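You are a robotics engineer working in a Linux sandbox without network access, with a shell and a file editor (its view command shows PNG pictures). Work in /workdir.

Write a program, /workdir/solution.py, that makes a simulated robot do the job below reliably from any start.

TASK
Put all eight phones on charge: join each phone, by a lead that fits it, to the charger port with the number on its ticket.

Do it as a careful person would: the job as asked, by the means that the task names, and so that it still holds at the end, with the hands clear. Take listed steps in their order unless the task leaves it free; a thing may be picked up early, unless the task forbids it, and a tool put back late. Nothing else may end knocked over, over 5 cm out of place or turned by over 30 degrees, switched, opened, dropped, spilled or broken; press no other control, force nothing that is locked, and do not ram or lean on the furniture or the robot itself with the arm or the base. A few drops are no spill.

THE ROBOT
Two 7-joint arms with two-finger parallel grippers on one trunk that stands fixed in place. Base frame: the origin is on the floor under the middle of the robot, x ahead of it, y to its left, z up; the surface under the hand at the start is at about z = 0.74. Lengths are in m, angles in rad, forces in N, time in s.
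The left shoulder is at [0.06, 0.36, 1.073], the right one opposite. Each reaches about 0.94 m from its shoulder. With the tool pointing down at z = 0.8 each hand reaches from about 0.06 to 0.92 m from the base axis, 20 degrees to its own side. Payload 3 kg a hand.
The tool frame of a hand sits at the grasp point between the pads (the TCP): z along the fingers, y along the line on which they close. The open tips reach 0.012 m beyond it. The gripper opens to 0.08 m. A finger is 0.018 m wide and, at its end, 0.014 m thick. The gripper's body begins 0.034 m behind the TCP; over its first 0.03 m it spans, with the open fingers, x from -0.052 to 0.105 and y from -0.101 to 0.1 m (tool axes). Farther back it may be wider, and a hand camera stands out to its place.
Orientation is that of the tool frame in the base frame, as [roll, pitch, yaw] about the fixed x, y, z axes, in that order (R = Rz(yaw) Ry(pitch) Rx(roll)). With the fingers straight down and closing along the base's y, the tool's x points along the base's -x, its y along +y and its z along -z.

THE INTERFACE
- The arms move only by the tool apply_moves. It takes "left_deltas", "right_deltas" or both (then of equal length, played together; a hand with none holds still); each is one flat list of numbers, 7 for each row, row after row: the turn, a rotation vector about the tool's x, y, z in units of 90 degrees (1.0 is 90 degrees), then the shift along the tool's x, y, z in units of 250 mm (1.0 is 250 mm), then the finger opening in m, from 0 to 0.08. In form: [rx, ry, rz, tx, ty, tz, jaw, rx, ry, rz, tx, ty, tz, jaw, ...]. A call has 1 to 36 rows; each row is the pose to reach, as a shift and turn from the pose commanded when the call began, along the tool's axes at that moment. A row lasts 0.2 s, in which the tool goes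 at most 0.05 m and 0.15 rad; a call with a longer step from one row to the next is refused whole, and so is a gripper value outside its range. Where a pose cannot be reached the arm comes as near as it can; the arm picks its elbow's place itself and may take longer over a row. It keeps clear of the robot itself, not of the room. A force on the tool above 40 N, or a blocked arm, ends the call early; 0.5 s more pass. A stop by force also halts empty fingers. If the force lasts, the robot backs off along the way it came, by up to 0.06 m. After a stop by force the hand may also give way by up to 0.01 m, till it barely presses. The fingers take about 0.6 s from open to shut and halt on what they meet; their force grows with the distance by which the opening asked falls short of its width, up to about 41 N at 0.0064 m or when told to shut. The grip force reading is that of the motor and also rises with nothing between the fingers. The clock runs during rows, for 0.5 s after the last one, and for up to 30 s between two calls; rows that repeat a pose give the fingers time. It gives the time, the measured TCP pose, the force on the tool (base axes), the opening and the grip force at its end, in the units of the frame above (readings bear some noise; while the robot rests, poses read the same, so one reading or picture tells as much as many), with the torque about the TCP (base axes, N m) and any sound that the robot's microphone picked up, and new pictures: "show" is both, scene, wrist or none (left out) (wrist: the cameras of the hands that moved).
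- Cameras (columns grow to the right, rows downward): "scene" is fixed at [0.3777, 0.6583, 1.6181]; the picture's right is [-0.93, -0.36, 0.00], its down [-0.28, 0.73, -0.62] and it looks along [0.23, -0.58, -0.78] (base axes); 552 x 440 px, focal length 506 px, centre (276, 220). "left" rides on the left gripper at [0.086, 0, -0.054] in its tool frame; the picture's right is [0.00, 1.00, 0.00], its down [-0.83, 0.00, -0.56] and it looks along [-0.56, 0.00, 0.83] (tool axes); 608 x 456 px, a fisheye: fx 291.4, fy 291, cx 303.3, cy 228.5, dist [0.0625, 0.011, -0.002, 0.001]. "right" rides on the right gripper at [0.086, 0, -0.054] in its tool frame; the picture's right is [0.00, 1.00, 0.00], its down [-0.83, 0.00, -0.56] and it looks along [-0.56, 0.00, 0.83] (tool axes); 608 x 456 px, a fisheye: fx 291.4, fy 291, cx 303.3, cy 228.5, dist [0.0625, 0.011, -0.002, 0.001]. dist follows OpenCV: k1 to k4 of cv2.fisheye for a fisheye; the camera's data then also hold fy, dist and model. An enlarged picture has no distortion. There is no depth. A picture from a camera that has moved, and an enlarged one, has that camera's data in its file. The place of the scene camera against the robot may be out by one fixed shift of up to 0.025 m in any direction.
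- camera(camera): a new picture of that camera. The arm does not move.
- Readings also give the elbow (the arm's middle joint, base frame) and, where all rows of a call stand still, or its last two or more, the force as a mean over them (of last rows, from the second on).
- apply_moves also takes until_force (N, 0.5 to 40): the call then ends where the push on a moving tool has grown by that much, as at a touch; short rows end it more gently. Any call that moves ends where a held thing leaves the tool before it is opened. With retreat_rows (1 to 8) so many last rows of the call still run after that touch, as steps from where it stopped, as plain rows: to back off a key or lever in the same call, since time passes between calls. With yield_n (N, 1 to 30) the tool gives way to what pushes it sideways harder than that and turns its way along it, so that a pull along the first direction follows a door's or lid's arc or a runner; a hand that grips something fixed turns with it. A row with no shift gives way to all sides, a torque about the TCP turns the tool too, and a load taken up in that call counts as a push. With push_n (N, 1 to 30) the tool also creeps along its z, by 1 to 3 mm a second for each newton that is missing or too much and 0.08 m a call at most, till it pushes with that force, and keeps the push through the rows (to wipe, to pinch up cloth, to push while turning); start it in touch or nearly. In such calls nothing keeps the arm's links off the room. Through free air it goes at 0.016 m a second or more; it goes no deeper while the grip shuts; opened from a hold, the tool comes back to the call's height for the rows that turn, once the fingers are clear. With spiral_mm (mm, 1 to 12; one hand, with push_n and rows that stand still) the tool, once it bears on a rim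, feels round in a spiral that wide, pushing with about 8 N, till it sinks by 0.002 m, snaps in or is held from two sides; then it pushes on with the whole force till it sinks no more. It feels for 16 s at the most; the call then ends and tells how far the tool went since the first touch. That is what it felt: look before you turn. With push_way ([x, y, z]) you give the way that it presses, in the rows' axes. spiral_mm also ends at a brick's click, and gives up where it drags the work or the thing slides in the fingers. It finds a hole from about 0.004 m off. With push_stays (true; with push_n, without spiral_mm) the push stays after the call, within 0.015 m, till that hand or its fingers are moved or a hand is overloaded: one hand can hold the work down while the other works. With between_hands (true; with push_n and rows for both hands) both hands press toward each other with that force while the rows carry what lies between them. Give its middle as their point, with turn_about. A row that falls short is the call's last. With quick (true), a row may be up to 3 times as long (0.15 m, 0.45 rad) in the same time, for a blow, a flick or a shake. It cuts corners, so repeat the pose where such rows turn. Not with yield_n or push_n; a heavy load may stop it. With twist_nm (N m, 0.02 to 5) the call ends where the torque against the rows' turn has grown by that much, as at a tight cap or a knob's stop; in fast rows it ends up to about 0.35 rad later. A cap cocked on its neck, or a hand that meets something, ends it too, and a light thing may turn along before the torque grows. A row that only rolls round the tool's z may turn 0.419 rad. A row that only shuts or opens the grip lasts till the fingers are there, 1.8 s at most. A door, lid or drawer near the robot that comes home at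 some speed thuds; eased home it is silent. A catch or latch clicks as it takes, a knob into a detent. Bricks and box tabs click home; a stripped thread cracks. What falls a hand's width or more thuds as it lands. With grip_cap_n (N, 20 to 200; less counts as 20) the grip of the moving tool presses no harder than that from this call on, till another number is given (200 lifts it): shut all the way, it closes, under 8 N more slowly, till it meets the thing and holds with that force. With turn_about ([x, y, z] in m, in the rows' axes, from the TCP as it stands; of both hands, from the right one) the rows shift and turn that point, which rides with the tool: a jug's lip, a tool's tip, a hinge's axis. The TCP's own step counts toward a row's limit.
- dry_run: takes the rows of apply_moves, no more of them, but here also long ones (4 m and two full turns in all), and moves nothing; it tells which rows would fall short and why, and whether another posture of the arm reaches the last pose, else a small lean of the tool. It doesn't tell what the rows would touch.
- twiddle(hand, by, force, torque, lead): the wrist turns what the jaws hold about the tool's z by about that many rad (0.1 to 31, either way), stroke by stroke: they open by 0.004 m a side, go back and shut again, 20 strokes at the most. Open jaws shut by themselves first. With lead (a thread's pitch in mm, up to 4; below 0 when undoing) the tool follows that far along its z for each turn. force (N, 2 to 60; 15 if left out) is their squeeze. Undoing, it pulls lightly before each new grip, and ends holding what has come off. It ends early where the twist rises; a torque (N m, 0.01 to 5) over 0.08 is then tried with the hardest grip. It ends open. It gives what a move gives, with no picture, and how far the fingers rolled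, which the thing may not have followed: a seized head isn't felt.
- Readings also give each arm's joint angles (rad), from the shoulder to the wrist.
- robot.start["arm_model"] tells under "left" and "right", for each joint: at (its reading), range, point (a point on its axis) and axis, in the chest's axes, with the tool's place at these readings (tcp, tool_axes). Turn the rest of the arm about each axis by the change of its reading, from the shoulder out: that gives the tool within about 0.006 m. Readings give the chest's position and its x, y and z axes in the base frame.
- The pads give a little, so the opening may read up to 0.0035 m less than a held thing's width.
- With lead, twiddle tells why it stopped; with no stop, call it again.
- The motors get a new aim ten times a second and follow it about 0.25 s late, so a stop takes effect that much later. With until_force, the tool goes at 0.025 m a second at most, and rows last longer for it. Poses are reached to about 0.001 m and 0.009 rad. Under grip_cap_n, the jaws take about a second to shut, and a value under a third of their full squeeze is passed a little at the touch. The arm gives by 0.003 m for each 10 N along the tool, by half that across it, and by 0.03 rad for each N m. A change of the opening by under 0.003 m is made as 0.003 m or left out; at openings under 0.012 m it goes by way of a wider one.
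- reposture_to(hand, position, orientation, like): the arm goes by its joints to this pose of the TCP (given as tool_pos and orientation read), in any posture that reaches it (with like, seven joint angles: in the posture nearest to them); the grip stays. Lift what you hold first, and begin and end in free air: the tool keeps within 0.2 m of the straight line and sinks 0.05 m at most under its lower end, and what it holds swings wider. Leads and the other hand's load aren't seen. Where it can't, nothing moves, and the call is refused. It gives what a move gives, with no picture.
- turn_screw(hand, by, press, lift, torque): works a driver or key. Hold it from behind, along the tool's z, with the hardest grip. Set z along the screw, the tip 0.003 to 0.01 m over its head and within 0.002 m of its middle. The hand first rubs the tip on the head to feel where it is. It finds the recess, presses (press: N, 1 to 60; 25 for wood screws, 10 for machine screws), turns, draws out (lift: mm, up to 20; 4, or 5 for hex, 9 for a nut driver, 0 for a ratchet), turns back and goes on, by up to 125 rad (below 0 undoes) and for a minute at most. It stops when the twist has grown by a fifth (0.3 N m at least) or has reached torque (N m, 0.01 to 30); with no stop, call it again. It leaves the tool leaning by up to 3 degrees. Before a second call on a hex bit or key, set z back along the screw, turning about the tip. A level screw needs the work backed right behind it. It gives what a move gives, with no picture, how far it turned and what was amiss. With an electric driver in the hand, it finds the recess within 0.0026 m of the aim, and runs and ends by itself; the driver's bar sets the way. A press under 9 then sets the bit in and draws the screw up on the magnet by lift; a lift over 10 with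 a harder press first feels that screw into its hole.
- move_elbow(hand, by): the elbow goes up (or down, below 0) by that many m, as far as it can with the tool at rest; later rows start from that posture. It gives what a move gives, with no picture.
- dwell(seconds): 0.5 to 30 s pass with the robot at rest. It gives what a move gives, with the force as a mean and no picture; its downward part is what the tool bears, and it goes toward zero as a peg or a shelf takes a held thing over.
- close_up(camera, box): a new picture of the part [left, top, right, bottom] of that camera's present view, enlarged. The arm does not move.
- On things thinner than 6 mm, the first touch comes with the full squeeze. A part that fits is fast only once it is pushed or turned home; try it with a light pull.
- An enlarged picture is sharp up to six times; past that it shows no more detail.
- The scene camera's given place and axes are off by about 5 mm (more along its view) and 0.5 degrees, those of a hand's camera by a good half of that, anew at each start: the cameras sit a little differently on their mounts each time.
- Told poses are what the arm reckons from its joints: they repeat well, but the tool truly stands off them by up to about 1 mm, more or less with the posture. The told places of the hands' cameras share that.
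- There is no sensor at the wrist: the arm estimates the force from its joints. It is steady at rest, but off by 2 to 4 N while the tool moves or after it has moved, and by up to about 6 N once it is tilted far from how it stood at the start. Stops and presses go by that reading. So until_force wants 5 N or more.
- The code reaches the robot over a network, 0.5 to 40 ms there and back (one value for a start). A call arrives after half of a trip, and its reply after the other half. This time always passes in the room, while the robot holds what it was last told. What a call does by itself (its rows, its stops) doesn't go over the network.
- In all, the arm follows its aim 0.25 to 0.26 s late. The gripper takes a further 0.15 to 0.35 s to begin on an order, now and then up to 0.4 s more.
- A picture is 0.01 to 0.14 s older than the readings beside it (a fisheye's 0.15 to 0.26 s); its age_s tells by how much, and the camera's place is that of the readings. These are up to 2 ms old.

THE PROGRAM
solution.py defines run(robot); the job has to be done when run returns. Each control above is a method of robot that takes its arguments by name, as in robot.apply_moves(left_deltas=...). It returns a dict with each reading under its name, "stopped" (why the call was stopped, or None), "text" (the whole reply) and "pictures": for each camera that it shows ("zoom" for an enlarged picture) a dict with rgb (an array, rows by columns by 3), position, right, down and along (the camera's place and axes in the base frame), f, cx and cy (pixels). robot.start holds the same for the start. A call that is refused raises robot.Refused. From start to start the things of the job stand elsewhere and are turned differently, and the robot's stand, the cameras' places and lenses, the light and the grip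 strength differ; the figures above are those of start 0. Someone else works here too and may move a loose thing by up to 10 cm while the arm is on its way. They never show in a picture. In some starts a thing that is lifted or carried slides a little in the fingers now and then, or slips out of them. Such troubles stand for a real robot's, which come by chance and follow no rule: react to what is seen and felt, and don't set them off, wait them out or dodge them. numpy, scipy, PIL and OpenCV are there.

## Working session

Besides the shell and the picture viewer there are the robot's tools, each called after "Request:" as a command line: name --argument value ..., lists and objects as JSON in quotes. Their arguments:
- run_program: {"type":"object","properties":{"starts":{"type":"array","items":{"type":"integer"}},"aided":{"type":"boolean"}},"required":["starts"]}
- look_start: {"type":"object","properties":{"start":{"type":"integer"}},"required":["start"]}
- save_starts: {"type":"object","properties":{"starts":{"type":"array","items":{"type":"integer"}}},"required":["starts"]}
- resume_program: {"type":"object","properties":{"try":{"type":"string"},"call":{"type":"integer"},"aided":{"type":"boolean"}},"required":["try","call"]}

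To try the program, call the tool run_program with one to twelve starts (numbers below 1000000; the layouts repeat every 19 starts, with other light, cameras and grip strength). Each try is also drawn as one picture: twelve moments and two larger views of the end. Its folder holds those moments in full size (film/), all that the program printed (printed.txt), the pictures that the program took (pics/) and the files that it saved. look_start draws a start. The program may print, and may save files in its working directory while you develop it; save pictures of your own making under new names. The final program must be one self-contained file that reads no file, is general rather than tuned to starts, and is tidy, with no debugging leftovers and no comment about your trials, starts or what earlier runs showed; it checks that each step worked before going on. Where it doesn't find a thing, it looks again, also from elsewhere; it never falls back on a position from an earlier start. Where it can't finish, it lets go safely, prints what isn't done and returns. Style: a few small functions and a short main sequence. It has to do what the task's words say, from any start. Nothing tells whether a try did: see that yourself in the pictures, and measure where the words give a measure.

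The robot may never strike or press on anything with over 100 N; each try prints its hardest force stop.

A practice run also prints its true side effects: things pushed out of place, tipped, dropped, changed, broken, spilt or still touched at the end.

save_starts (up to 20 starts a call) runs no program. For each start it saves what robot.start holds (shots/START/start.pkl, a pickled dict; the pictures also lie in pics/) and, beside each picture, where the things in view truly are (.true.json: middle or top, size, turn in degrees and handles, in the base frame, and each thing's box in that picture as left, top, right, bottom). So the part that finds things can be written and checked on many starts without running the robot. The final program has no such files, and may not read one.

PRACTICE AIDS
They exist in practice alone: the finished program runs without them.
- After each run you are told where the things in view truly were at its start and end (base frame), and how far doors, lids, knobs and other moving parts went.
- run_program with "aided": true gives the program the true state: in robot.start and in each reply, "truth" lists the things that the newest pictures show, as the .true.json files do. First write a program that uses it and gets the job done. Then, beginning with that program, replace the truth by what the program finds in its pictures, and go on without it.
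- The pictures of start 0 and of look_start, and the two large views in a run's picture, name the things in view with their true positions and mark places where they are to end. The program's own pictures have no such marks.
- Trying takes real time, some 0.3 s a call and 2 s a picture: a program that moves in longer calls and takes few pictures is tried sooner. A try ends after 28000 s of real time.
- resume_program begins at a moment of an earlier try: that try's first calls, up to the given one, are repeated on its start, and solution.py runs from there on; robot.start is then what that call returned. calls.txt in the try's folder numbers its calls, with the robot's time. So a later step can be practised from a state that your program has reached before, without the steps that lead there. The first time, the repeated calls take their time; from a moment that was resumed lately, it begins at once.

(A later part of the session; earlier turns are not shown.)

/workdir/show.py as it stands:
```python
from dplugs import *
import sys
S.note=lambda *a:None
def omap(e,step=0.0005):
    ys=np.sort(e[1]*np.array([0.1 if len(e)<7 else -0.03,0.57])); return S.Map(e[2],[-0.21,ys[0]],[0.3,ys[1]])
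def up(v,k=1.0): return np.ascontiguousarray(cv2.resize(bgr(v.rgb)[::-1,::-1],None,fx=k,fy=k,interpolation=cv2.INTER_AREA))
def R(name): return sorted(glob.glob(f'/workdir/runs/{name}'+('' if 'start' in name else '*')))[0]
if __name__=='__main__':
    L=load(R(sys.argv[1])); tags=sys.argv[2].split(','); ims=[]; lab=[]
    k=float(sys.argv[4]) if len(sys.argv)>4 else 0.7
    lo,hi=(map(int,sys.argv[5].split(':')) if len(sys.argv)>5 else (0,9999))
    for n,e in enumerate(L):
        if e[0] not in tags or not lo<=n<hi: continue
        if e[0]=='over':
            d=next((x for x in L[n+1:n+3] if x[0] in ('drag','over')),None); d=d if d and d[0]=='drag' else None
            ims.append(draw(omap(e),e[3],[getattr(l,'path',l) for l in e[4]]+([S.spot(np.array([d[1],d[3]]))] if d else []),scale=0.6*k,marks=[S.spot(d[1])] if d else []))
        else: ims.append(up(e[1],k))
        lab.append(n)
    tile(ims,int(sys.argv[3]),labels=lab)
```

```bash
cd /workdir && python lg.py 068 | cut -c1-230
```

```text
##### 068_start45
 GL0.44
#9 t78 AC,AC,AC,Ar GRIP(0.15,0.37,-0.24) A w15.0 SHAKE h0.12+0.39 #13 L-1.0 y-1.3 s4.1 IN40 GL0.47
#16 t130 AC,AC,A*C,Ar GRIP(0.08,0.37,1.88) C low2.2 w10.8 #18 L-0.4 y-0.5 s5.3 IN41
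#21 t174 AC,AC,Ar GRIP(0.21,0.42,0.37) A s0.51 w15.0 h0.12+0.4 #24 L0.0 y-1.3 s4.4 IN20
#27 t220 AC,AC,A*r GRIP(0.11,0.36,2.39) r sk-3.1 r0.63 p0.07 s0.27 w11.6 #29 L-0.6 y-0.7 s4.1 IN21 GL0.39
#32 t264 AC,AC GRIP(0.26,0.35,0.11) A w15.0 SHAKE h0.12+0.4 #36 L-1.2 y-1.4 s4.2 IN30 GL0.12
   seats 4p:.79/.75/-1.0 2p:.45/.82/-.5
#47 t327 AC,A*C GRIP(0.10,0.40,1.9) C w10.6 #49 L-0.6 y-0.7 s4.5 IN31 GL0.47
#52 t368 AC GRIP(0.19,0.28,-0.53) A sk-0.2 w15.2 h0.12+0.4 #55 L1.0 y-1.3 s1.2 IN10 GL0.05
   tickets [-0.02  0.7   0.05  0.79] [(4, 0.92, ([-0.105, -0.012, -0.024,  0.451,  0.37 , -0.003])), (3, 0.69, ([-0.005, -0.012,  0.025,  0.559,  0.377, -0.072]))]
   tickets [0.92 0.7  0.05 0.79] [(3, 0.53, ([ 0.109, -0.089,  0.043,  0.073,  0.072, -0.003]))] | PUT BACK 4 [-0.1049 -0.0125 -0.0243  0.4512  0.3699 -0.0027] True pw11.0 | lined False [-96.2 -35.5   4.1] | lined False [-104.8   
   tickets [0.63 0.78 0.54 0.84] [(3, 0.75, ([-0.   ,  0.001, -0.002,  0.004, -0.   ,  0.026]))] | PUT BACK 3 [-0.0001  0.0011 -0.0015  0.0043 -0.0001  0.026 ] True pw11.0 | lined False [-0.2  1.2  4.4] | lined False [-20.5  -0.5 
   seats 4p:.25/.45/-.5 2p:.50/.84/.0 3p:.82/.82/-.5
#75 t491 A*C GRIP(0.09,0.41,1.6) C r0.14 w11.2 #77 L1.4 y-0.5 s4.5 IN11
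   seats 4p:.24/.49/-.5 2p:.48/.87/.0 3p:.68/.68/-.5 1p:.82/.88/-.5
#94 t550 AC,AC,AC,Ar GRIP(0.08,-0.42,-0.2) A w15.0 h0.18-0.41 #97 L-1.0 y-0.0 s4.4 IN50
#100 t597 AC,AC,A*C,Ar GRIP(0.14,-0.37,-1.31) C r0.31 p-0.10 w12.0 H hw6.2 rw11.0 #104 L-1.2 y-0.8 s2.5 IN51
#107 t669 AC,AC,Ar GRIP(0.15,-0.34,0.14) A w15.0 h0.12-0.4 #110 L-0.8 y0.1 s4. IN70
#113 t714 AC,A*C,Ar GRIP(0.11,-0.36,-1.26) C w11.0 #115 L0.2 y-0.3 s1.7 IN71 GL0.48
#118 t754 AC,Ar PULL(0.20,-0.25,0.43) c2 0.08,-0.30>0.06,-0.40 cw1.6
#121 t779 AC,Ar GRIP(0.15,-0.30,0.86) A w15.0 h0.12-0.4 #124 L-1.2 y0.1 s3.9 IN80
#127 t824 A*C,Ar GRIP(0.11,-0.38,-1.15) C w11.0 #129 L0.0 y-0.7 s1.2 IN81
#132 t864 Ar PULL(0.14,-0.25,-0.22) c3 0.06,-0.23>0.00,-0.36 cw1.4
#135 t890 Ar PULL(0.03,-0.28,1.31) c1 0.01,-0.34>0.02,-0.42 cw1.6
#138 t914 Ar GRIP(0.05,-0.36,1.28) A s0.52 w15.2 h0.12-0.4 #141 L0.0 y-0.2 s4.1 IN60
#144 t959 A*r GRIP(0.10,-0.39,-1.57) r r0.64 s0.35 w11.6 #146 L0.1 y-0.4 s6. IN61
   seats 5p:.52/.55/.5 7p:.74/.61/.0 8p:.70/.74/-1.0 6p:.65/.87/-1.5
   seats 4p:.22/.52/-1.0 2p:.48/.82/.0 3p:.68/.69/-.5 1p:.84/.89/-.5 | All eight phones are on charge.
##### 068_start46

#9 t79 AC,AC,AC,Ar GRIP(0.10,0.37,-0.41) A w15.2 h0.11+0.39 #12 L-1.2 y-0.3 s3.2 IN40
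#15 t130 AC,AC,A*C,Ar GRIP(0.08,0.38,1.67) C w11.0 #17 L-0.4 y0.5 s5.2 IN41
#20 t176 AC,AC,Ar GRIP(0.20,0.43,-0.45) A s0.51 w15.2 h0.12+0.4 #23 L0.0 y-0.1 s2.9 IN20
#26 t225 AC,AC,A*r GRIP(0.10,0.39,2.02) r sk-0.2 r-0.46 s0.37 w11.8 #28 L-0.5 y0.2 s4.4 IN21
#31 t269 AC,AC PULL(0.15,0.23,-0.37) c2 0.09,0.26>0.08,0.42 cw1.5
#34 t299 AC,AC PULL(0.13,0.37,-0.8) c9 -0.06,0.38>-0.08,0.22 cw2.7
#37 t332 AC,AC PULL(0.07,0.35,0.29) c21 0.03,0.33>0.04,0.26 cw1.5
#40 t359 AC,AC GRIP(0.08,0.38,0.53) A low-1.4 w15.2 h0.12+0.4 #43 L-1.4 y0.1 s3.3 IN30 GL0.24
   seats 4p:.78/.73/-.5 2p:.46/.76/.0
#54 t422 A*C,A!C GRIP(0.08,0.40,1.9) C sk-0.1 p-0.23 w11.0 #56 L0.0 y0.1 s4.5 NO24:6.3 NO33:6.6 #58 L0.4 y0.6 SWEEP s5.5 NO24:6.8 NO33:13.4 #61 L-3.4 y2.1 #62 L-2.6 y0.6? SWEEP s9.9 NO24:12.8 #65 L0.2 y0.8 H hw1.5 | the other hand
   tickets [0.8  0.77 0.3  0.79] [(3, 0.87, ([-0.004, -0.002,  0.001, -0.109,  0.   , -0.057]))] | PUT BACK 3 [-0.0039 -0.0023  0.0011 -0.1094  0.0001 -0.0571] False | at phone [-1.5  0.2  4.3] | at phone 0.0802 | the fingers did 
   tickets [0.82 0.84 0.45 0.84] [(3, 0.94, ([-0.013, -0.001,  0.003, -0.02 , -0.024, -0.008]))]
   seats 4p:.77/.75/-.5 2p:.51/.76/.0
#83 t602 AC,A*C! GRIP(0.07,0.36,0.31) C r-1.53 w6.1 H hw6.1 rw11.0 #87 L-1.8 y0.5 s3.2 NO24:8.4 NO33:8.6 #89 L-0.8 y0.7? SWEEP s9.3 IN31 GL0.06
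   tickets [-0.02  0.79  0.23  0.8 ] [(4, 0.98, ([-0.075,  0.022, -0.035,  1.665, -0.311,  0.087])), (3, 0.77, ([ 0.026,  0.022,  0.015,  1.769, -0.312,  0.129]))]
   tickets [0.98 0.79 0.23 0.8 ] [(3, 0.56, ([-0.011, -0.004,  0.001, -0.107, -0.228, -0.06 ]))]
   seats 2p:.39/.65/1.0
#99 t707 A- GRIP(0.14,0.47,0.82) A w15.2 h0.12+0.4 #102 L-1.2 y-0.2 s5.1 IN10 GL0.33
   seats 2p:.39/.61/.5
#112 t784 A*- START | fetch back [True, False] pw15.2 | !! 815.9 left [0.1826 0.1117 0.1442] None ['heard: pop'] h0.12+0.4 #115 L-0.8 y0.0 s4. IN10
   tickets [0.92 0.73 0.53 0.71] [(3, 0.58, ([ 0.025,  0.023,  0.005, -2.893,  0.454,  0.067]))]
   seats 2A:.54 2p:.43/.62/2.5 | PRESS 2 1 pw8.7 pr2.7 pr4.7
   tickets [0.88 0.29 0.56 0.82] [(2, 0.93, ([ 0.006, -0.   ,  0.001, -0.009,  0.015,  0.04 ]))] | PUT BACK 2 [ 0.0059 -0.      0.0006 -0.0089  0.0153  0.0395] False | at phone [0.4 0.4 0.6] | at phone 0.0517 | slid True [-1.1 -0.
   seats 2p:.37/.58/.5
#135 t904 A*C GRIP(0.11,0.41,2.34) C sk-0.5 w11.0 #137 L-0.6 y0.3 s4.7 IN11
   tickets [0.84 0.9  0.47 0.82] [(3, 0.57, ([ 0.109, -0.09 ,  0.043,  0.068,  0.085, -0.01 ]))]
   seats 2p:.35/.58/.5 1p:.87/.88/-.5
#150 t983 AC,AC,AC,Ar GRIP(0.13,-0.30,-0.15) A w15.2 h0.1-0.35 #153 L-1.2 y-0.1 s2.9 IN50
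#156 t1030 AC,AC,A*C,Ar GRIP(0.07,-0.38,-1.7) C low2.5 w11.0 #158 L-5.6 y-0.5 H hw6.1 rw11.0 #161 L-3.0 y-0.1 s8.9 NO24:11. #163 L-3.0 y-0.2 #164 L-3.6 y-0.1 H hw6.1 rw11.0 #167 L-3.2 y-0.2 s8.3 NO24:10.9 #169 L-2.6 y-0.4 #170 L-3
#172 t1160 AC,AC,A*C,Ar GRIP(0.08,-0.36,-1.3) C p-0.21 w11.0 #174 L0.8 y-0.1 s1.3 IN51
#177 t1202 AC,AC,Ar GRIP(0.19,-0.35,-0.05) A w15.2 h0.12-0.37 #180 L-0.8 y-0.4 s4.5 IN70
#183 t1249 AC,A*C!,Ar GRIP(0.08,-0.38,-1.52) C r1.44 w6.5 H hw6.1 rw11.4 #187 L0.6 y-0.1 s1.7 IN71
#190 t1323 AC,Ar GRIP(0.24,-0.41,-0.25) A w15.2 h0.12-0.4 #193 L-1.0 y-0.7 s4.2 IN80
#196 t1368 A*C!,Ar GRIP(0.11,-0.38,-1.28) C r1.55 p-0.13 w6.1 H hw6.1 rw11.0 #200 L-1.2 y-0.1 s1.6 IN81
#203 t1442 Ar PULL(0.20,-0.23,0.02) c3 0.02,-0.22>-0.08,-0.38 cw1.9
#206 t1471 Ar GRIP(0.07,-0.28,0.63) A s0.55 w15.2 h0.12-0.4 #209 L0.0 y1.0 s1.7 IN60
#212 t1518 A*r GRIP(0.09,-0.40,-1.52) r s0.39 w8.7 #214 L-6.6 y-0.3 H hw4.6 | the other hand did not get hold of the plug put
#217 t1580 A*r GRIP(0.07,-0.36,-0.66) r r-1.57 low-1.7 s0.38 w8.7 #219 L-2.4 y-0.3 s0.8 NO24:0.8 #221 L-2.6 y-0.3 SWEEP s5.5 IN61
   seats 5p:.64/.69/-.5 7p:.83/.76/-.5 8p:.60/.59/-.5 6p:.48/.73/.0
   seats 2p:.41/.58/.5 1p:.87/.88/-.5 | All eight phones are on charge.
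##### 068_start47

#10 t74 AC,AC,AC,Ar GRIP(0.24,0.37,-0.61) A w15.1 h0.12+0.39 #13 L-0.4 y0.4 s3.6 IN40
#16 t122 AC,AC,A*C,Ar GRIP(0.09,0.35,1.94) C sk-0.1 w11.3 #18 L1.0 y0.6 s3.4 IN41
#21 t172 AC,AC,Ar GRIP(0.19,0.45,-0.48) A s0.51 w15.1 h0.12+0.4 #24 L0.0 y0.3 s3.6 IN20
#27 t222 AC,AC,A*r GRIP(0.10,0.39,1.89) r r1.56 s0.33 w8.9 #29 L-0.8 y0.6 s4.6 IN21
#32 t267 AC,AC GRIP(0.08,0.29,-0.42) A w15.1 h0.12+0.4 #35 L-0.6 y0.8 s5.1 IN30
#38 t312 AC,A*C GRIP(0.09,0.41,1.74) C w11.3 #40 L1.0 y0.7 s2.7 IN31 GL0.07
   seats 4p:.62/.62/-.5 2p:.52/.75/.0 3p:.85/.85/-.5
#53 t366 AC PULL(0.24,0.24,-0.15) c2 0.08,0.27>0.08,0.42 cw1.9
#56 t392 AC GRIP(0.18,0.30,-0.87) A w15.1 h0.12+0.4 #59 L-0.8 y0.7 s3.9 IN10 GL0.02
   tickets [ 0.02  0.82 -0.11  0.81] [(4, 0.93, ([-0.06 , -0.025,  0.004,  0.085, -0.039, -0.028])), (3, 0.7, ([ 0.04 , -0.025,  0.053,  0.19 , -0.035, -0.003]))]
   tickets [ 0.93  0.82 -0.11  0.81] [(3, 0.62, ([-0.003,  0.005,  0.001, -0.011, -0.063, -0.022]))] | PUT BACK 4 [-0.0601 -0.0254  0.0035  0.0854 -0.0391 -0.0275] True pw11.0 | lined False [-59.7 -30.    5.7] | lined True [-60.2 
   tickets [-0.05  0.84  0.4   0.84] [(4, 0.88, ([-0.052, -0.012,  0.003, -0.121, -0.024, -0.087])), (3, 0.71, ([ 0.048, -0.011,  0.052, -0.017, -0.021, -0.081]))]
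   tickets [0.88 0.84 0.4  0.84] [(3, 0.58, ([ 0.109, -0.091,  0.042,  0.06 ,  0.085, -0.018]))] | PUT BACK 4 [-0.052  -0.0115  0.0027 -0.1215 -0.0238 -0.0872] True pw10.8 | lined False [-51.3  -4.3   4.8] | lined True [-52.3  -5.
   tickets [-0.1   0.84  0.58  0.84] [(4, 0.82, ([-0.046, -0.013,  0.003, -0.113, -0.04 , -0.061]))] | PUT BACK 4 [-0.0458 -0.0125  0.003  -0.1129 -0.0404 -0.0615] True pw10.8 | lined False [-45.2  -6.1   5.3] | lined True [-46.  
   tickets [-0.07  0.84  0.58  0.83] [(4, 0.8, ([-0.039, -0.013,  0.003, -0.105, -0.022, -0.035]))]
   seats 2p:.54/.72/.0
#78 t515 A*C GRIP(0.09,0.42,1.83) C w11.0 #80 L0.6 y0.4 s4. IN11
   seats 2p:.53/.77/.0 1p:.86/.89/-.5
#93 t573 AC,AC,AC,Ar GRIP(0.22,-0.34,-0.19) A w15.1 SHAKE h0.13-0.37 #97 L0.2 y0.4 s2.6 IN50
#100 t624 AC,AC,A*C,Ar PULL(0.10,-0.37,-1.48) c1 0.09,-0.31>0.06,-0.26 cw2.6
#103 t651 AC,AC,A*C,Ar GRIP(0.08,-0.31,-1.19) C w11.3 #105 L0.0 y0.2 s5.3 IN51
#108 t691 AC,AC,Ar GRIP(0.17,-0.29,0.65) A w15.1 h0.13-0.37 #111 L0.4 y0.3 s2.7 IN70
#114 t738 AC,A*C,Ar GRIP(0.08,-0.35,-1.82) C p-0.08 w11.3 #116 L-0.4 y0.1 s5.1 IN71
#119 t780 AC,Ar GRIP(0.17,-0.43,-0.52) A w15.1 h0.12-0.4 #122 L-0.4 y0.4 s3.7 IN80
#125 t824 A*C!,Ar GRIP(0.08,-0.41,-1.48) C r1.57 w6.2 H hw6.2 rw11.3 #129 L0.0 y-0.1 s0.4 NO24:1.5 #131 L-0.2 y-0.0 SWEEP s6.6 IN81 GL0.34
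   seats 5p:.70/.56/-.5 7p:.84/.66/-.5 8p:.74/.74/-.5
#145 t928 Ar PULL(0.17,-0.24,-0.21) c3 -0.03,-0.18>-0.08,-0.42 cw2.2
#148 t964 Ar GRIP(0.08,-0.28,0.75) A r0.08 s0.52 w15.1 h0.12-0.4 #151 L0.0 y0.3 s4.7 IN60
#154 t1010 A*r GRIP(0.10,-0.39,-1.49) r r1.38 s0.38 w11.0 #156 L-1.4 y0.3 s7.2 IN61
   seats 5p:.70/.57/-.5 7p:.82/.70/.0 8p:.76/.77/-1.0 6p:.46/.69/-1.0
   seats 2p:.55/.75/.0 1p:.86/.88/-.5 | All eight phones are on charge.
##### 068_start48

#9 t77 AC,AC,AC,Ar GRIP(0.15,0.39,-0.0) A w15.1 h0.12+0.39 #12 L-0.2 y0.4 s2. IN40
#15 t124 AC,AC,A*C,Ar GRIP(0.07,0.38,1.68) C w11.1 #17 L-1.0 y1.0 s2.5 IN41
#20 t167 AC,AC,Ar GRIP(0.23,0.43,-0.46) A sk-0.1 s0.52 w15.1 h0.12+0.4 #23 L0.0 y0.3 s2.5 IN20
#26 t212 AC,AC,A*r GRIP(0.10,0.38,2.12) r sk-0.2 r1.41 low-1.4 s0.42 w8.6 #28 L-0.6 y0.5 s2.6 IN21
#31 t253 AC,AC PULL(0.26,0.28,0.4) c2 0.14,0.31>0.10,0.40 cw2.2
#34 t278 AC,AC GRIP(0.20,0.32,-0.05) A w15.1 h0.12+0.4 #37 L-0.2 y0.2 s2.9 IN30
#40 t323 AC,A*C GRIP(0.09,0.41,2.37) C sk-0.5 w11.1 #42 L0.6 y0.6 s1.7 IN31
#45 t365 AC GRIP(0.16,0.28,0.2) A sk-2.4 w15.4 put
#48 t398 AC GRIP(0.11,0.39,1.03) A w15.1 h0.12+0.4 #51 L-0.2 y0.2 s2.8 IN10
#54 t440 A*C! GRIP(0.12,0.31,0.8) C r1.56 w6.2 H hw6.2 rw11.1 #58 L1.0 y0.2 s-2.2 NO24:6.3 NO33:11.3 #60 L1.6 y0.3? | the phone has given way put
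#62 t520 A*C! GRIP(0.05,0.29,-0.0) C r-1.07 p-0.11 w6.2 H hw6.2 rw11.3 #66 L0.8 y-0.3 s2. IN11
   seats 4p:.77/.74/-.5 2p:.53/.75/.0 3p:.87/.89/-.5 1p:.73/.84/-.5 GL0.31
   seats
#84 t620 AC,AC,AC,Ar GRIP(0.19,-0.43,-0.61) A w15.1 h0.18-0.41 #87 L-0.8 y0.3 s4.6 IN50
#90 t668 AC,AC,A*C,Ar GRIP(0.16,-0.38,-1.73) C p-0.15 w11.1 #92 L-0.6 y-0.0 s4.9 IN51
#95 t709 AC,AC,Ar PULL(0.17,-0.33,-0.03) c1 0.13,-0.33>0.12,-0.38 cw1.6
#98 t734 AC,AC,Ar GRIP(0.16,-0.35,0.51) A w15.1 h0.12-0.4 #101 L-0.8 y0.1 s4. IN70
#104 t779 AC,A*C,Ar GRIP(0.11,-0.36,-1.23) C w11.1 #106 L-1.2 y0.4 s3.1 IN71
#109 t820 AC,Ar PULL(0.25,-0.27,0.01) c3 0.06,-0.27>-0.02,-0.40 cw1.9
#112 t849 AC,Ar GRIP(0.15,-0.31,0.55) A w15.1 h0.12-0.4 #115 L-0.4 y0.4 s4.4 IN80
#118 t893 A*C,Ar GRIP(0.11,-0.35,-1.08) C w10.8 #120 L0.0 y0.0 s4.1 IN81 GL0.39
#123 t932 Ar PULL(0.24,-0.23,-0.32) c7 -0.02,-0.23>-0.06,-0.46 cw2.4
#126 t963 Ar GRIP(0.10,-0.27,0.52) A s0.51 w15.1 h0.12-0.4 #129 L0.0 y0.4 s4. IN60
#132 t1006 A*r GRIP(0.09,-0.40,-1.75) r r0.67 p-0.10 s0.37 w11.9 #134 L-1.0 y0.7 s7.7 IN61
   seats 5p:.53/.63/-.5 7p:.65/.53/.0 8p:.70/.76/.0 6p:.68/.91/-.5
   seats 4p:.85/.72/-.5 2p:.57/.73/.0 3p:.85/.90/-.5 1p:.74/.84/.0 | All eight phones are on charge.
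##### 068_start49

#9 t76 AC,AC,AC,Ar GRIP(0.23,0.40,-0.31) A w15.3 h0.12+0.39 #12 L-0.2 y1.4 s2.9 IN40
#15 t125 AC,AC,A*C,Ar GRIP(0.06,0.37,1.39) C r-0.10 w10.8 #17 L-2.2 y0.6 s0.1 NO24:3.8 NO33:6.3 #19 L-0.2 y1.4 SWEEP s4. IN41
#23 t186 AC,AC,Ar GRIP(0.20,0.46,0.1) A s0.50 w15.3 h0.12+0.4 #26 L0.0 y1.6 s2.2 IN20
#29 t233 AC,AC,A*r GRIP(0.10,0.38,1.97) r sk-0.1 r0.78 s0.38 dn0.3 w8.7 #31 L0.4 y0.8 s4.4 IN21 GL0.48
#34 t281 AC,AC GRIP(0.17,0.28,-0.12) A sk-0.6 w15.3 put
#37 t310 AC,AC GRIP(0.11,0.38,-0.01) A w15.3 h0.12+0.4 #40 L0.4 y1.3 s3.6 IN30 GL0.46
#43 t356 AC,A*C GRIP(0.08,0.40,1.76) C w11.1 #45 L1.4 y1.5 s1.1 IN31
#48 t402 AC PULL(0.25,0.27,0.15) c3 0.05,0.24>0.00,0.42 cw2.4
#51 t429 AC GRIP(0.17,0.31,-0.61) A w15.3 h0.12+0.4 #54 L-0.2 y1.7 s2.4 IN10
#57 t473 A*C GRIP(0.09,0.42,1.86) C r0.30 w12.0 H hw6.3 rw11.1 #61 L1.4 y0.6 s1.2 IN11
   seats 4p:.66/.64/.0 2p:.55/.74/-.5 3p:.85/.87/.0 1p:.88/.90/-.5
#78 t563 AC,AC,AC,Ar GRIP(0.20,-0.35,-0.18) A w15.3 h0.12-0.39 #81 L0.2 y0.5 s2.7 IN50
#84 t610 AC,AC,A*C,Ar GRIP(0.09,-0.37,-1.56) C w11.1 #86 L-0.4 y0.5 s5.1 IN51
#89 t651 AC,AC,Ar GRIP(0.22,-0.40,0.14) A w15.3 h0.12-0.4 #92 L0.2 y0.4 s4. IN70 GL0.33
   seats 5p:.64/.64/.0
#100 t709 AC,A*C,Ar GRIP(0.11,-0.38,-1.22) C low1.6 w11.1 #102 L-2.8 y0.4 s1.6 NO24:2. #104 L-2.2 y0.6 SWEEP s2.5 IN71
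#108 t765 AC,Ar PULL(0.24,-0.26,-0.05) c5 -0.01,-0.29>-0.06,-0.44 cw1.8
#111 t795 AC,Ar GRIP(0.13,-0.29,0.47) A sk0.2 w15.3 h0.12-0.4 #114 L1.6 y0.6 s1.2 IN80
#117 t838 A*C!,Ar GRIP(0.10,-0.38,-1.38) C r-1.56 w6.3 H hw6.3 rw11.1 #121 L1.4 y0.5 s4.6 IN81
#124 t914 Ar PULL(0.17,-0.22,-0.04) c4 -0.01,-0.21>-0.02,-0.42 cw1.8
#127 t944 Ar GRIP(0.08,-0.27,0.92) A s0.51 w15.3 h0.12-0.4 #130 L0.0 y0.5 s4.2 IN60
#133 t988 A*r GRIP(0.09,-0.40,-1.52) r r1.56 s0.40 w8.7 #135 L-0.6 y0.3 s6.1 IN61
   seats 5p:.53/.60/.0 7p:.84/.67/.0 8p:.52/.55/-.5 6p:.46/.70/-1.0
   seats 4p:.63/.64/.0 2p:.56/.75/-.5 3p:.80/.87/-.5 1p:.84/.91/-.5 | All eight phones are on charge.
##### 068_start50

#9 t74 AC,AC,AC,Ar GRIP(0.08,0.36,-0.22) A dn2.8 w15.0 h0.14+0.4 #12 L-1.2 y0.5 s3.5 IN40
#15 t124 AC,AC,A*C,Ar GRIP(0.10,0.36,1.86) C low2.0 w11.2 #17 L-1.8 y-0.1 s3.4 IN41
#20 t173 AC,AC,Ar GRIP(0.07,0.41,-0.54) A s0.53 w15.2 h0.13+0.41 #23 L0.0 y0.6 s3.4 IN20
#26 t219 AC,AC,A*r GRIP(0.09,0.38,2.01) r sk-0.2 r-0.36 low-1.6 s0.35 dn3.3 | !! 237.1 left [0.0918 0.373  0.0164] stopped in row 1 (left hand): the force on the tool passed its limit at 5 w8.5 #28 L-2.8 y0.5 s1.9 NO24:3.8 IN21
#31 t269 AC,AC GRIP(0.19,0.33,-0.33) A low-1.8 w15.2 h0.12+0.4 #34 L-2.0 y0.4 s3.5 IN30
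#37 t315 AC,A*C GRIP(0.07,0.41,1.82) C w11.1 #39 L-1.6 y0.1 s4.1 IN31 | !! 354.5 left [-0.0184  0.1322  0.1807] None ['heard: thud'] GL-0.05
   tickets [0.79 0.78 0.19 0.87] [(3, 0.83, ([-0.01 , -0.004,  0.003,  0.134, -0.055,  0.007]))] | PUT BACK 3 [-0.0104 -0.0038  0.0028  0.1339 -0.0554  0.007 ] True pw10.8 | lined False [ -9.7 -11.2   5.9] | lined False [-19.9  -0
   seats 4p:.70/.83/-.5 2p:.61/.74/.0 3p:.82/.79/.0
#55 t400 AC PULL(0.18,0.26,-0.13) c2 0.07,0.27>0.00,0.36 cw1.8
#58 t425 AC GRIP(0.10,0.30,-0.66) A w15.2 h0.12+0.4 #61 L-2.2 y0.4 s4.4 IN10
#64 t469 A*C GRIP(0.09,0.41,1.88) C r0.47 w12.3 H hw6.2 rw11.1 #68 L-0.2 y0.2 s3.3 IN11
   tickets [ 0.04  0.83 -0.12  0.62] [(4, 0.97, ([-0.103, -0.038, -0.021,  0.349,  0.355, -0.129])), (3, 0.75, ([-0.002, -0.038,  0.029,  0.457,  0.352, -0.173]))]
   tickets [ 0.97  0.83 -0.12  0.62] [(3, 0.5, ([-0.006, -0.142,  0.014,  0.318,  0.588, -0.218]))] | PUT BACK 4 [-0.1025 -0.0383 -0.0208  0.3487  0.3549 -0.1291] True | the fingers found no room beside a plug
   tickets [0.52 0.82 0.5  0.55] [(4, 0.97, ([-0.105, -0.04 , -0.021,  0.327,  0.354, -0.119])), (3, 0.56, ([-0.008, -0.041,  0.022, -2.742,  0.384,  0.032])), (1, 0.6, ([ 0.   , -0.001, -0.002,  0.029, 
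   tickets [0.97 0.82 0.5  0.55] [(3, 0.48, ([ 0.   , -0.143,  0.011,  0.116,  0.13 , -0.139])), (1, 0.6, ([ 0.   , -0.001, -0.002,  0.029,  0.101, -0.538]))] | PUT BACK 4 [-0.1053 -0.0401 -0.0207  0.3274  0.3541 -0.1189] True pw1
   tickets [-0.06  0.8   0.47  0.61] [(4, 0.96, ([-0.1  , -0.039, -0.02 ,  0.272,  0.383, -0.106])), (3, 0.75, ([ 0.   , -0.039,  0.029,  0.383,  0.378, -0.159]))]
   tickets [0.96 0.8  0.47 0.61] [(3, 0.58, ([-0.002, -0.04 ,  0.015,  0.338,  0.303, -0.056]))] | PUT BACK 4 [-0.0999 -0.0389 -0.0205  0.2724  0.3835 -0.1062] True | the fingers found no room beside a plug
   tickets [0.64 0.79 0.47 0.52] [(3, 0.54, ([-0.004, -0.041,  0.022, -2.801, -0.015,  0.082])), (1, 0.57, ([ 0.001, -0.001, -0.   ,  0.002,  0.009,  0.216]))] | PUT BACK 3 [-0.0019 -0.0396  0.0152  0.338   0.3029 -0.0561] True | 
   tickets [0.29 0.75 0.28 0.39] [(4, 0.94, ([-0.102, -0.043, -0.021,  0.285,  0.373, -0.111])), (3, 0.47, ([-0.006, -0.138,  0.027,  0.14 ,  0.095,  0.062])), (1, 0.46, ([-0.004, -0.054,  0.016, -0.007,
   tickets [0.94 0.75 0.28 0.39] [(3, 0.47, ([-0.006, -0.138,  0.027,  0.14 ,  0.095,  0.062])), (1, 0.46, ([-0.004, -0.054,  0.016, -0.007, -0.032, -0.036]))]
   tickets [0.94 0.75 0.47 0.39] [(3, 0.47, ([-0.006, -0.138,  0.027,  0.14 ,  0.095,  0.062])), (1, 0.48, ([ 0.001, -0.002,  0.002, -0.006,  0.005,  0.332]))] | PUT BACK 3 [-0.0058 -0.1384  0.0266  0.1397  0.095   0.0622] True pw
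   tickets [0.95 0.81 0.45 0.43] [(3, 0.58, ([-0.004, -0.043,  0.016,  0.348,  0.295, -0.057])), (1, 0.49, ([-0.001, -0.058,  0.004,  0.009,  0.031, -0.159]))]
   tickets [0.95 0.81 0.58 0.43] [(1, 0.49, ([ 0.   , -0.002,  0.002,  0.007,  0.027,  0.315]))]
   seats 2p:.58/.74/.5 1p:.82/.86/.0
#87 t702 A*- START | fetch back [True, False] | the fingers found no room beside a plug GL0.11
   tickets [0.94 0.79 0.57 0.43] [(1, 0.49, ([-0.001, -0.057,  0.005,  0.043,  0.125, -0.213]))] | PUT BACK 1 [-0.0009 -0.0571  0.0054  0.0428  0.1245 -0.213 ] True pw0.0 | the C plug for ticket 1 has come out
   tickets [0.95 0.81 0.58 0.48] [(1, 0.49, ([ 0.   , -0.002,  0.001,  0.006,  0.013,  0.32 ]))] | PUT BACK 1 [ 0.0004 -0.0019  0.0015  0.0056  0.0134  0.3201] False | at phone [-4.9 -0.6 18.2] | at phone 0.08 | the fingers did no
   tickets [0.83 0.81 0.53 0.52] [(3, 0.47, ([-0.004, -0.14 ,  0.019,  0.046, -0.129, -0.002])), (1, 0.52, ([ 0.   , -0.001,  0.001, -0.   ,  0.007,  0.278]))] | PUT BACK 1 [ 0.0004 -0.0019  0.0015  0.0056  0.0134  0.3201] False |
   tickets [0.6  0.8  0.45 0.51] [(3, 0.55, ([-0.006, -0.041,  0.022, -2.802,  0.052,  0.008])), (1, 0.55, ([-0.   , -0.001,  0.   ,  0.013, -0.003,  0.234]))]
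   seats 2p:.59/.77/.0
#102 t786 A*-,A*- START | fetch back [True, False] | the fingers found no room beside a plug GL0.17
   tickets [0.69 0.82 0.54 0.54] [(3, 0.58, ([-0.005, -0.042,  0.015,  0.318,  0.291, -0.045])), (1, 0.56, ([ 0.   , -0.001,  0.001, -0.002,  0.005,  0.249]))]
   seats 4A:.50 2A:.47 2p:.59/.75/.0 3A:.55 | PRESS 2 0 | the fingers found no room beside a plug
   tickets [0.69 0.8  0.54 0.54] [(3, 0.58, ([-0.005, -0.042,  0.015,  0.321,  0.295, -0.051])), (1, 0.55, ([ 0.   , -0.001,  0.001, -0.001,  0.001,  0.254]))]
   seats 2p:.60/.75/.0
#118 t849 A*-,A*- START | fetch back [True, False] pw15.2 | !! 863.0 left [0.1833 0.048  0.1443] None ['heard: pop'] h0.12+0.4 #121 L-2.4 y0.4 s2.4 IN30
   tickets [-0.11  0.72 -0.12  0.6 ] [(4, 0.77, ([-0.165, -0.011, -0.047, -0.063,  0.199,  0.151])), (3, 0.82, ([ 0.018,  0.042,  0.002, -0.829,  0.04 , -0.134]))]
   tickets [-0.11  0.72  0.82  0.6 ] [(4, 0.77, ([-0.165, -0.011, -0.047, -0.063,  0.199,  0.151]))]
   seats 2A:.46 2p:.54/.77/.5 | PRESS 2 0 pw15.2 pr-1.9 pr-1.7
   seats 2p:.58/.80/.0
#138 t935 A*C,A*C START(0.05,0.20,0.17) | fetch back [True, False] pw15.2 | !! 952.5 left [0.1829 0.0477 0.1445] None ['heard: pop'] h0.12+0.4 #141 L-3.0 y0.2 s2.4 NO24:4. NO33:5.7 #143 L-3.8 y0.4 H hw7.8 rw15.1 #146 L-1.0 y0.4? s
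   tickets [0.17 0.6  0.01 0.6 ] [(4, 0.9, ([-0.177, -0.007, -0.057, -0.125,  0.297,  0.035])), (3, 0.78, ([ 0.026,  0.035, -0.001, -1.356,  0.132, -0.044]))]
   tickets [0.9  0.6  0.01 0.6 ] [(3, 0.78, ([ 0.026,  0.035, -0.001, -1.357,  0.132, -0.048]))]
   seats 2A:.53 2p:.56/.72/.0
#155 t1044 A*C,A*C! GRIP(0.05,0.21,1.72) C sk-3.0 p-0.12 low17.6 s0.58 dn10.5 | a finger came down on something GL0.26
   seats 2A:.39 2p:.56/.81/.5
#165 t1082 A*C,A*C! GRIP(0.05,0.21,1.67) C sk-3.1 p-0.13 low17.4 dn10.1 | a finger came down on something GL0.17
   tickets [0.81 0.6  0.31 0.57] [(3, 0.81, ([ 0.023,  0.037, -0.001, -1.255,  0.13 , -0.063]))]
   seats 4A:.54 2A:.41 2p:.53/.80/.5
#175 t1122 A*C,A*C! START(0.04,0.21,1.82) | fetch back [True, False] | the fingers found no room beside a plug GL0.01
   seats 4A:.47 2A:.36 2p:.53/.76/.5 | PRESS 4 0 pw14.8 pr-2.0 pr-0.6
   tickets [0.78 0.63 0.79 0.54] [(1, 0.81, ([-0.001,  0.   ,  0.001, -0.003, -0.021,  0.017]))]
   seats 4A:.57 2A:.42 2p:.60/.83/.5
#192 t1187 A*C,A*C! GRIP(0.04,0.21,1.82) C sk-3.2 p-0.12 low17.7 dn9.8 | a finger came down on something GL0.38
#195 t1213 A*C,A*C! GRIP(0.04,0.21,1.94) C sk-3.2 p-0.12 low18.0 dn9.7 | a finger came down on something GL0.16
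   tickets [0.75 0.58 0.42 0.59] [(3, 0.82, ([ 0.02 ,  0.038, -0.001, -1.159,  0.13 , -0.067]))]
   seats 4A:.49 2A:.37 2p:.56/.84/.5 | PRESS 4 0 pw15.2 pr-2.0 pr-1.7
   tickets [0.76 0.6  0.4  0.57] [(3, 0.81, ([ 0.02 ,  0.038, -0.   , -1.156,  0.12 , -0.072]))]
   seats 2A:.45 2p:.54/.79/.0
#215 t1287 AC,AC,AC,Ar GRIP(0.07,-0.34,-0.0) A w15.1 h0.16-0.35 #218 L-0.6 y0.7 s1. IN50
#221 t1335 AC,AC,A*C,Ar PULL(0.15,-0.38,-1.33) c1 0.14,-0.34>0.14,-0.30 cw1.8
#224 t1362 AC,AC,A*C,Ar PULL(0.15,-0.34,-1.31) c1 0.13,-0.29>0.10,-0.28 cw1.8
#227 t1386 AC,AC,A*C,Ar GRIP(0.13,-0.32,-0.93) C w11.1 #229 L-2.2 y0.3 s1. IN51
#232 t1426 AC,AC,Ar GRIP(0.20,-0.38,-0.32) A w15.1 h0.12-0.4 #235 L-1.8 y1.1 s4.7 IN70 GL0.46
#238 t1474 AC,A*C,Ar GRIP(0.11,-0.36,-1.59) C p-0.07 w11.2 #240 L-2.2 y0.3 s1.1 IN71
#243 t1515 AC,Ar GRIP(0.09,-0.29,-0.33) A sk0.1 w15.2 h0.12-0.4 #246 L-1.6 y1.1 s4.5 IN80
#249 t1561 A*C,Ar GRIP(0.10,-0.38,-1.28) C low-1.8 w10.8 #251 L-1.0 y0.2 s6.1 IN81
#254 t1602 Ar PULL(0.24,-0.23,-0.09) c6 -0.01,-0.21>-0.02,-0.46 cw1.8
#257 t1634 Ar GRIP(0.15,-0.27,0.73) A sk0.1 low-1.5 s0.54 w15.3 h0.12-0.4 #260 L0.0 y1.2 s4.7 IN60
#263 t1679 A*r GRIP(0.09,-0.39,-1.44) r r1.45 s0.36 w8.8 #265 L-2.8 y0.5 s5.7 IN61
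   seats 5p:.79/.73/.0 7p:.75/.68/-.5 8p:.42/.56/-.5 6p:.54/.72/-.5 | Not on charge: tickets [3, 1]
```

```bash
cd /workdir; ls runs/068_start45 runs/068_start45/film | head -40
```

```text
runs/068_start45:
calls.txt
film
film.png
log.pkl
nzoom.txt
out.txt
pics
printed.txt
solution.py
state.pkl

runs/068_start45/film:
00_0s.png
01_36s.png
02_71s.png
03_113s.png
04_165s.png
05_239s.png
06_340s.png
07_468s.png
08_651s.png
09_762s.png
10_895s.png
11_1034s.png
```

```bash
cd /workdir && cat rv.py dtag.py dv.py callof.py; python rv.py 068
```

```text
from show import *
ims=[];lab=[]
for r in sorted(glob.glob(f'/workdir/runs/{sys.argv[1]}*')):
    if len(sys.argv)>2 and r.split('start')[1] not in sys.argv[2:]: continue
    if not os.path.exists(r+'/log.pkl'): continue
    vs=[(n,e) for n,e in enumerate(load(r)) if e[0]=='rackview']
    for n,e in vs[1:] if len(vs)>2 else vs: ims.append(up(e[1],0.8)); lab.append(f"{r.split('start')[1]}:{n}")
tile(ims,4,labels=lab)
from show import *
# dtag.py RUN tags cols scale [lo:hi]
ims=[];lab=[]
lo,hi=(map(int,sys.argv[5].split(':')) if len(sys.argv)>5 else (0,9999))
for r in sorted(glob.glob('/workdir/runs/'+sys.argv[1]+'*')):
  for n,e in enumerate(load(r)):
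    if e[0] in sys.argv[2].split(',') and lo<=n<hi:
        ims.append(up(e[1],float(sys.argv[4]))); lab.append(f'{r[-2:]}:{n} {e[0]}'+(' %.2f %.1f'%(e[3],e[4]*1e3) if e[0]=='gap' else ''))
tile(ims,int(sys.argv[3]),labels=lab)
from show import *
# dv.py run:idx,idx ... -> tiles
ims=[];lab=[]
k=float(sys.argv[1]); cols=int(sys.argv[2])
for a in sys.argv[3:]:
    r,ix=a.split(':'); L=load(R(r))
    for n in map(int,ix.split(',')):
        e=L[n]
        if e[0]=='over':
            d=next((x for x in L[n+1:n+3] if x[0] in ('drag','over')),None); d=d if d and d[0]=='drag' else None
            ims.append(draw(omap(e),e[3],[getattr(l,'path',l) for l in e[4]]+([S.spot(np.array([d[1],d[3]]))] if d else []),scale=0.6*k,marks=[S.spot(d[1])] if d else []))
        else: ims.append(up(e[1],k))
        lab.append(f'{r[-2:]}:{n}')
tile(ims,cols,labels=lab)
from show import *
# callof.py run idx -> the call number of that logged picture
r=R(sys.argv[1]); L=load(r); calls=[l.split() for l in open(r+'/calls.txt') if 'close_up' in l]
for n in map(int,sys.argv[2:]):
    e=L[n]; v=e[2][0] if e[0]=='over' else e[1]
    print(n,e[0],calls[v.index][:2], e[3:] if e[0]=='port' else '')
```

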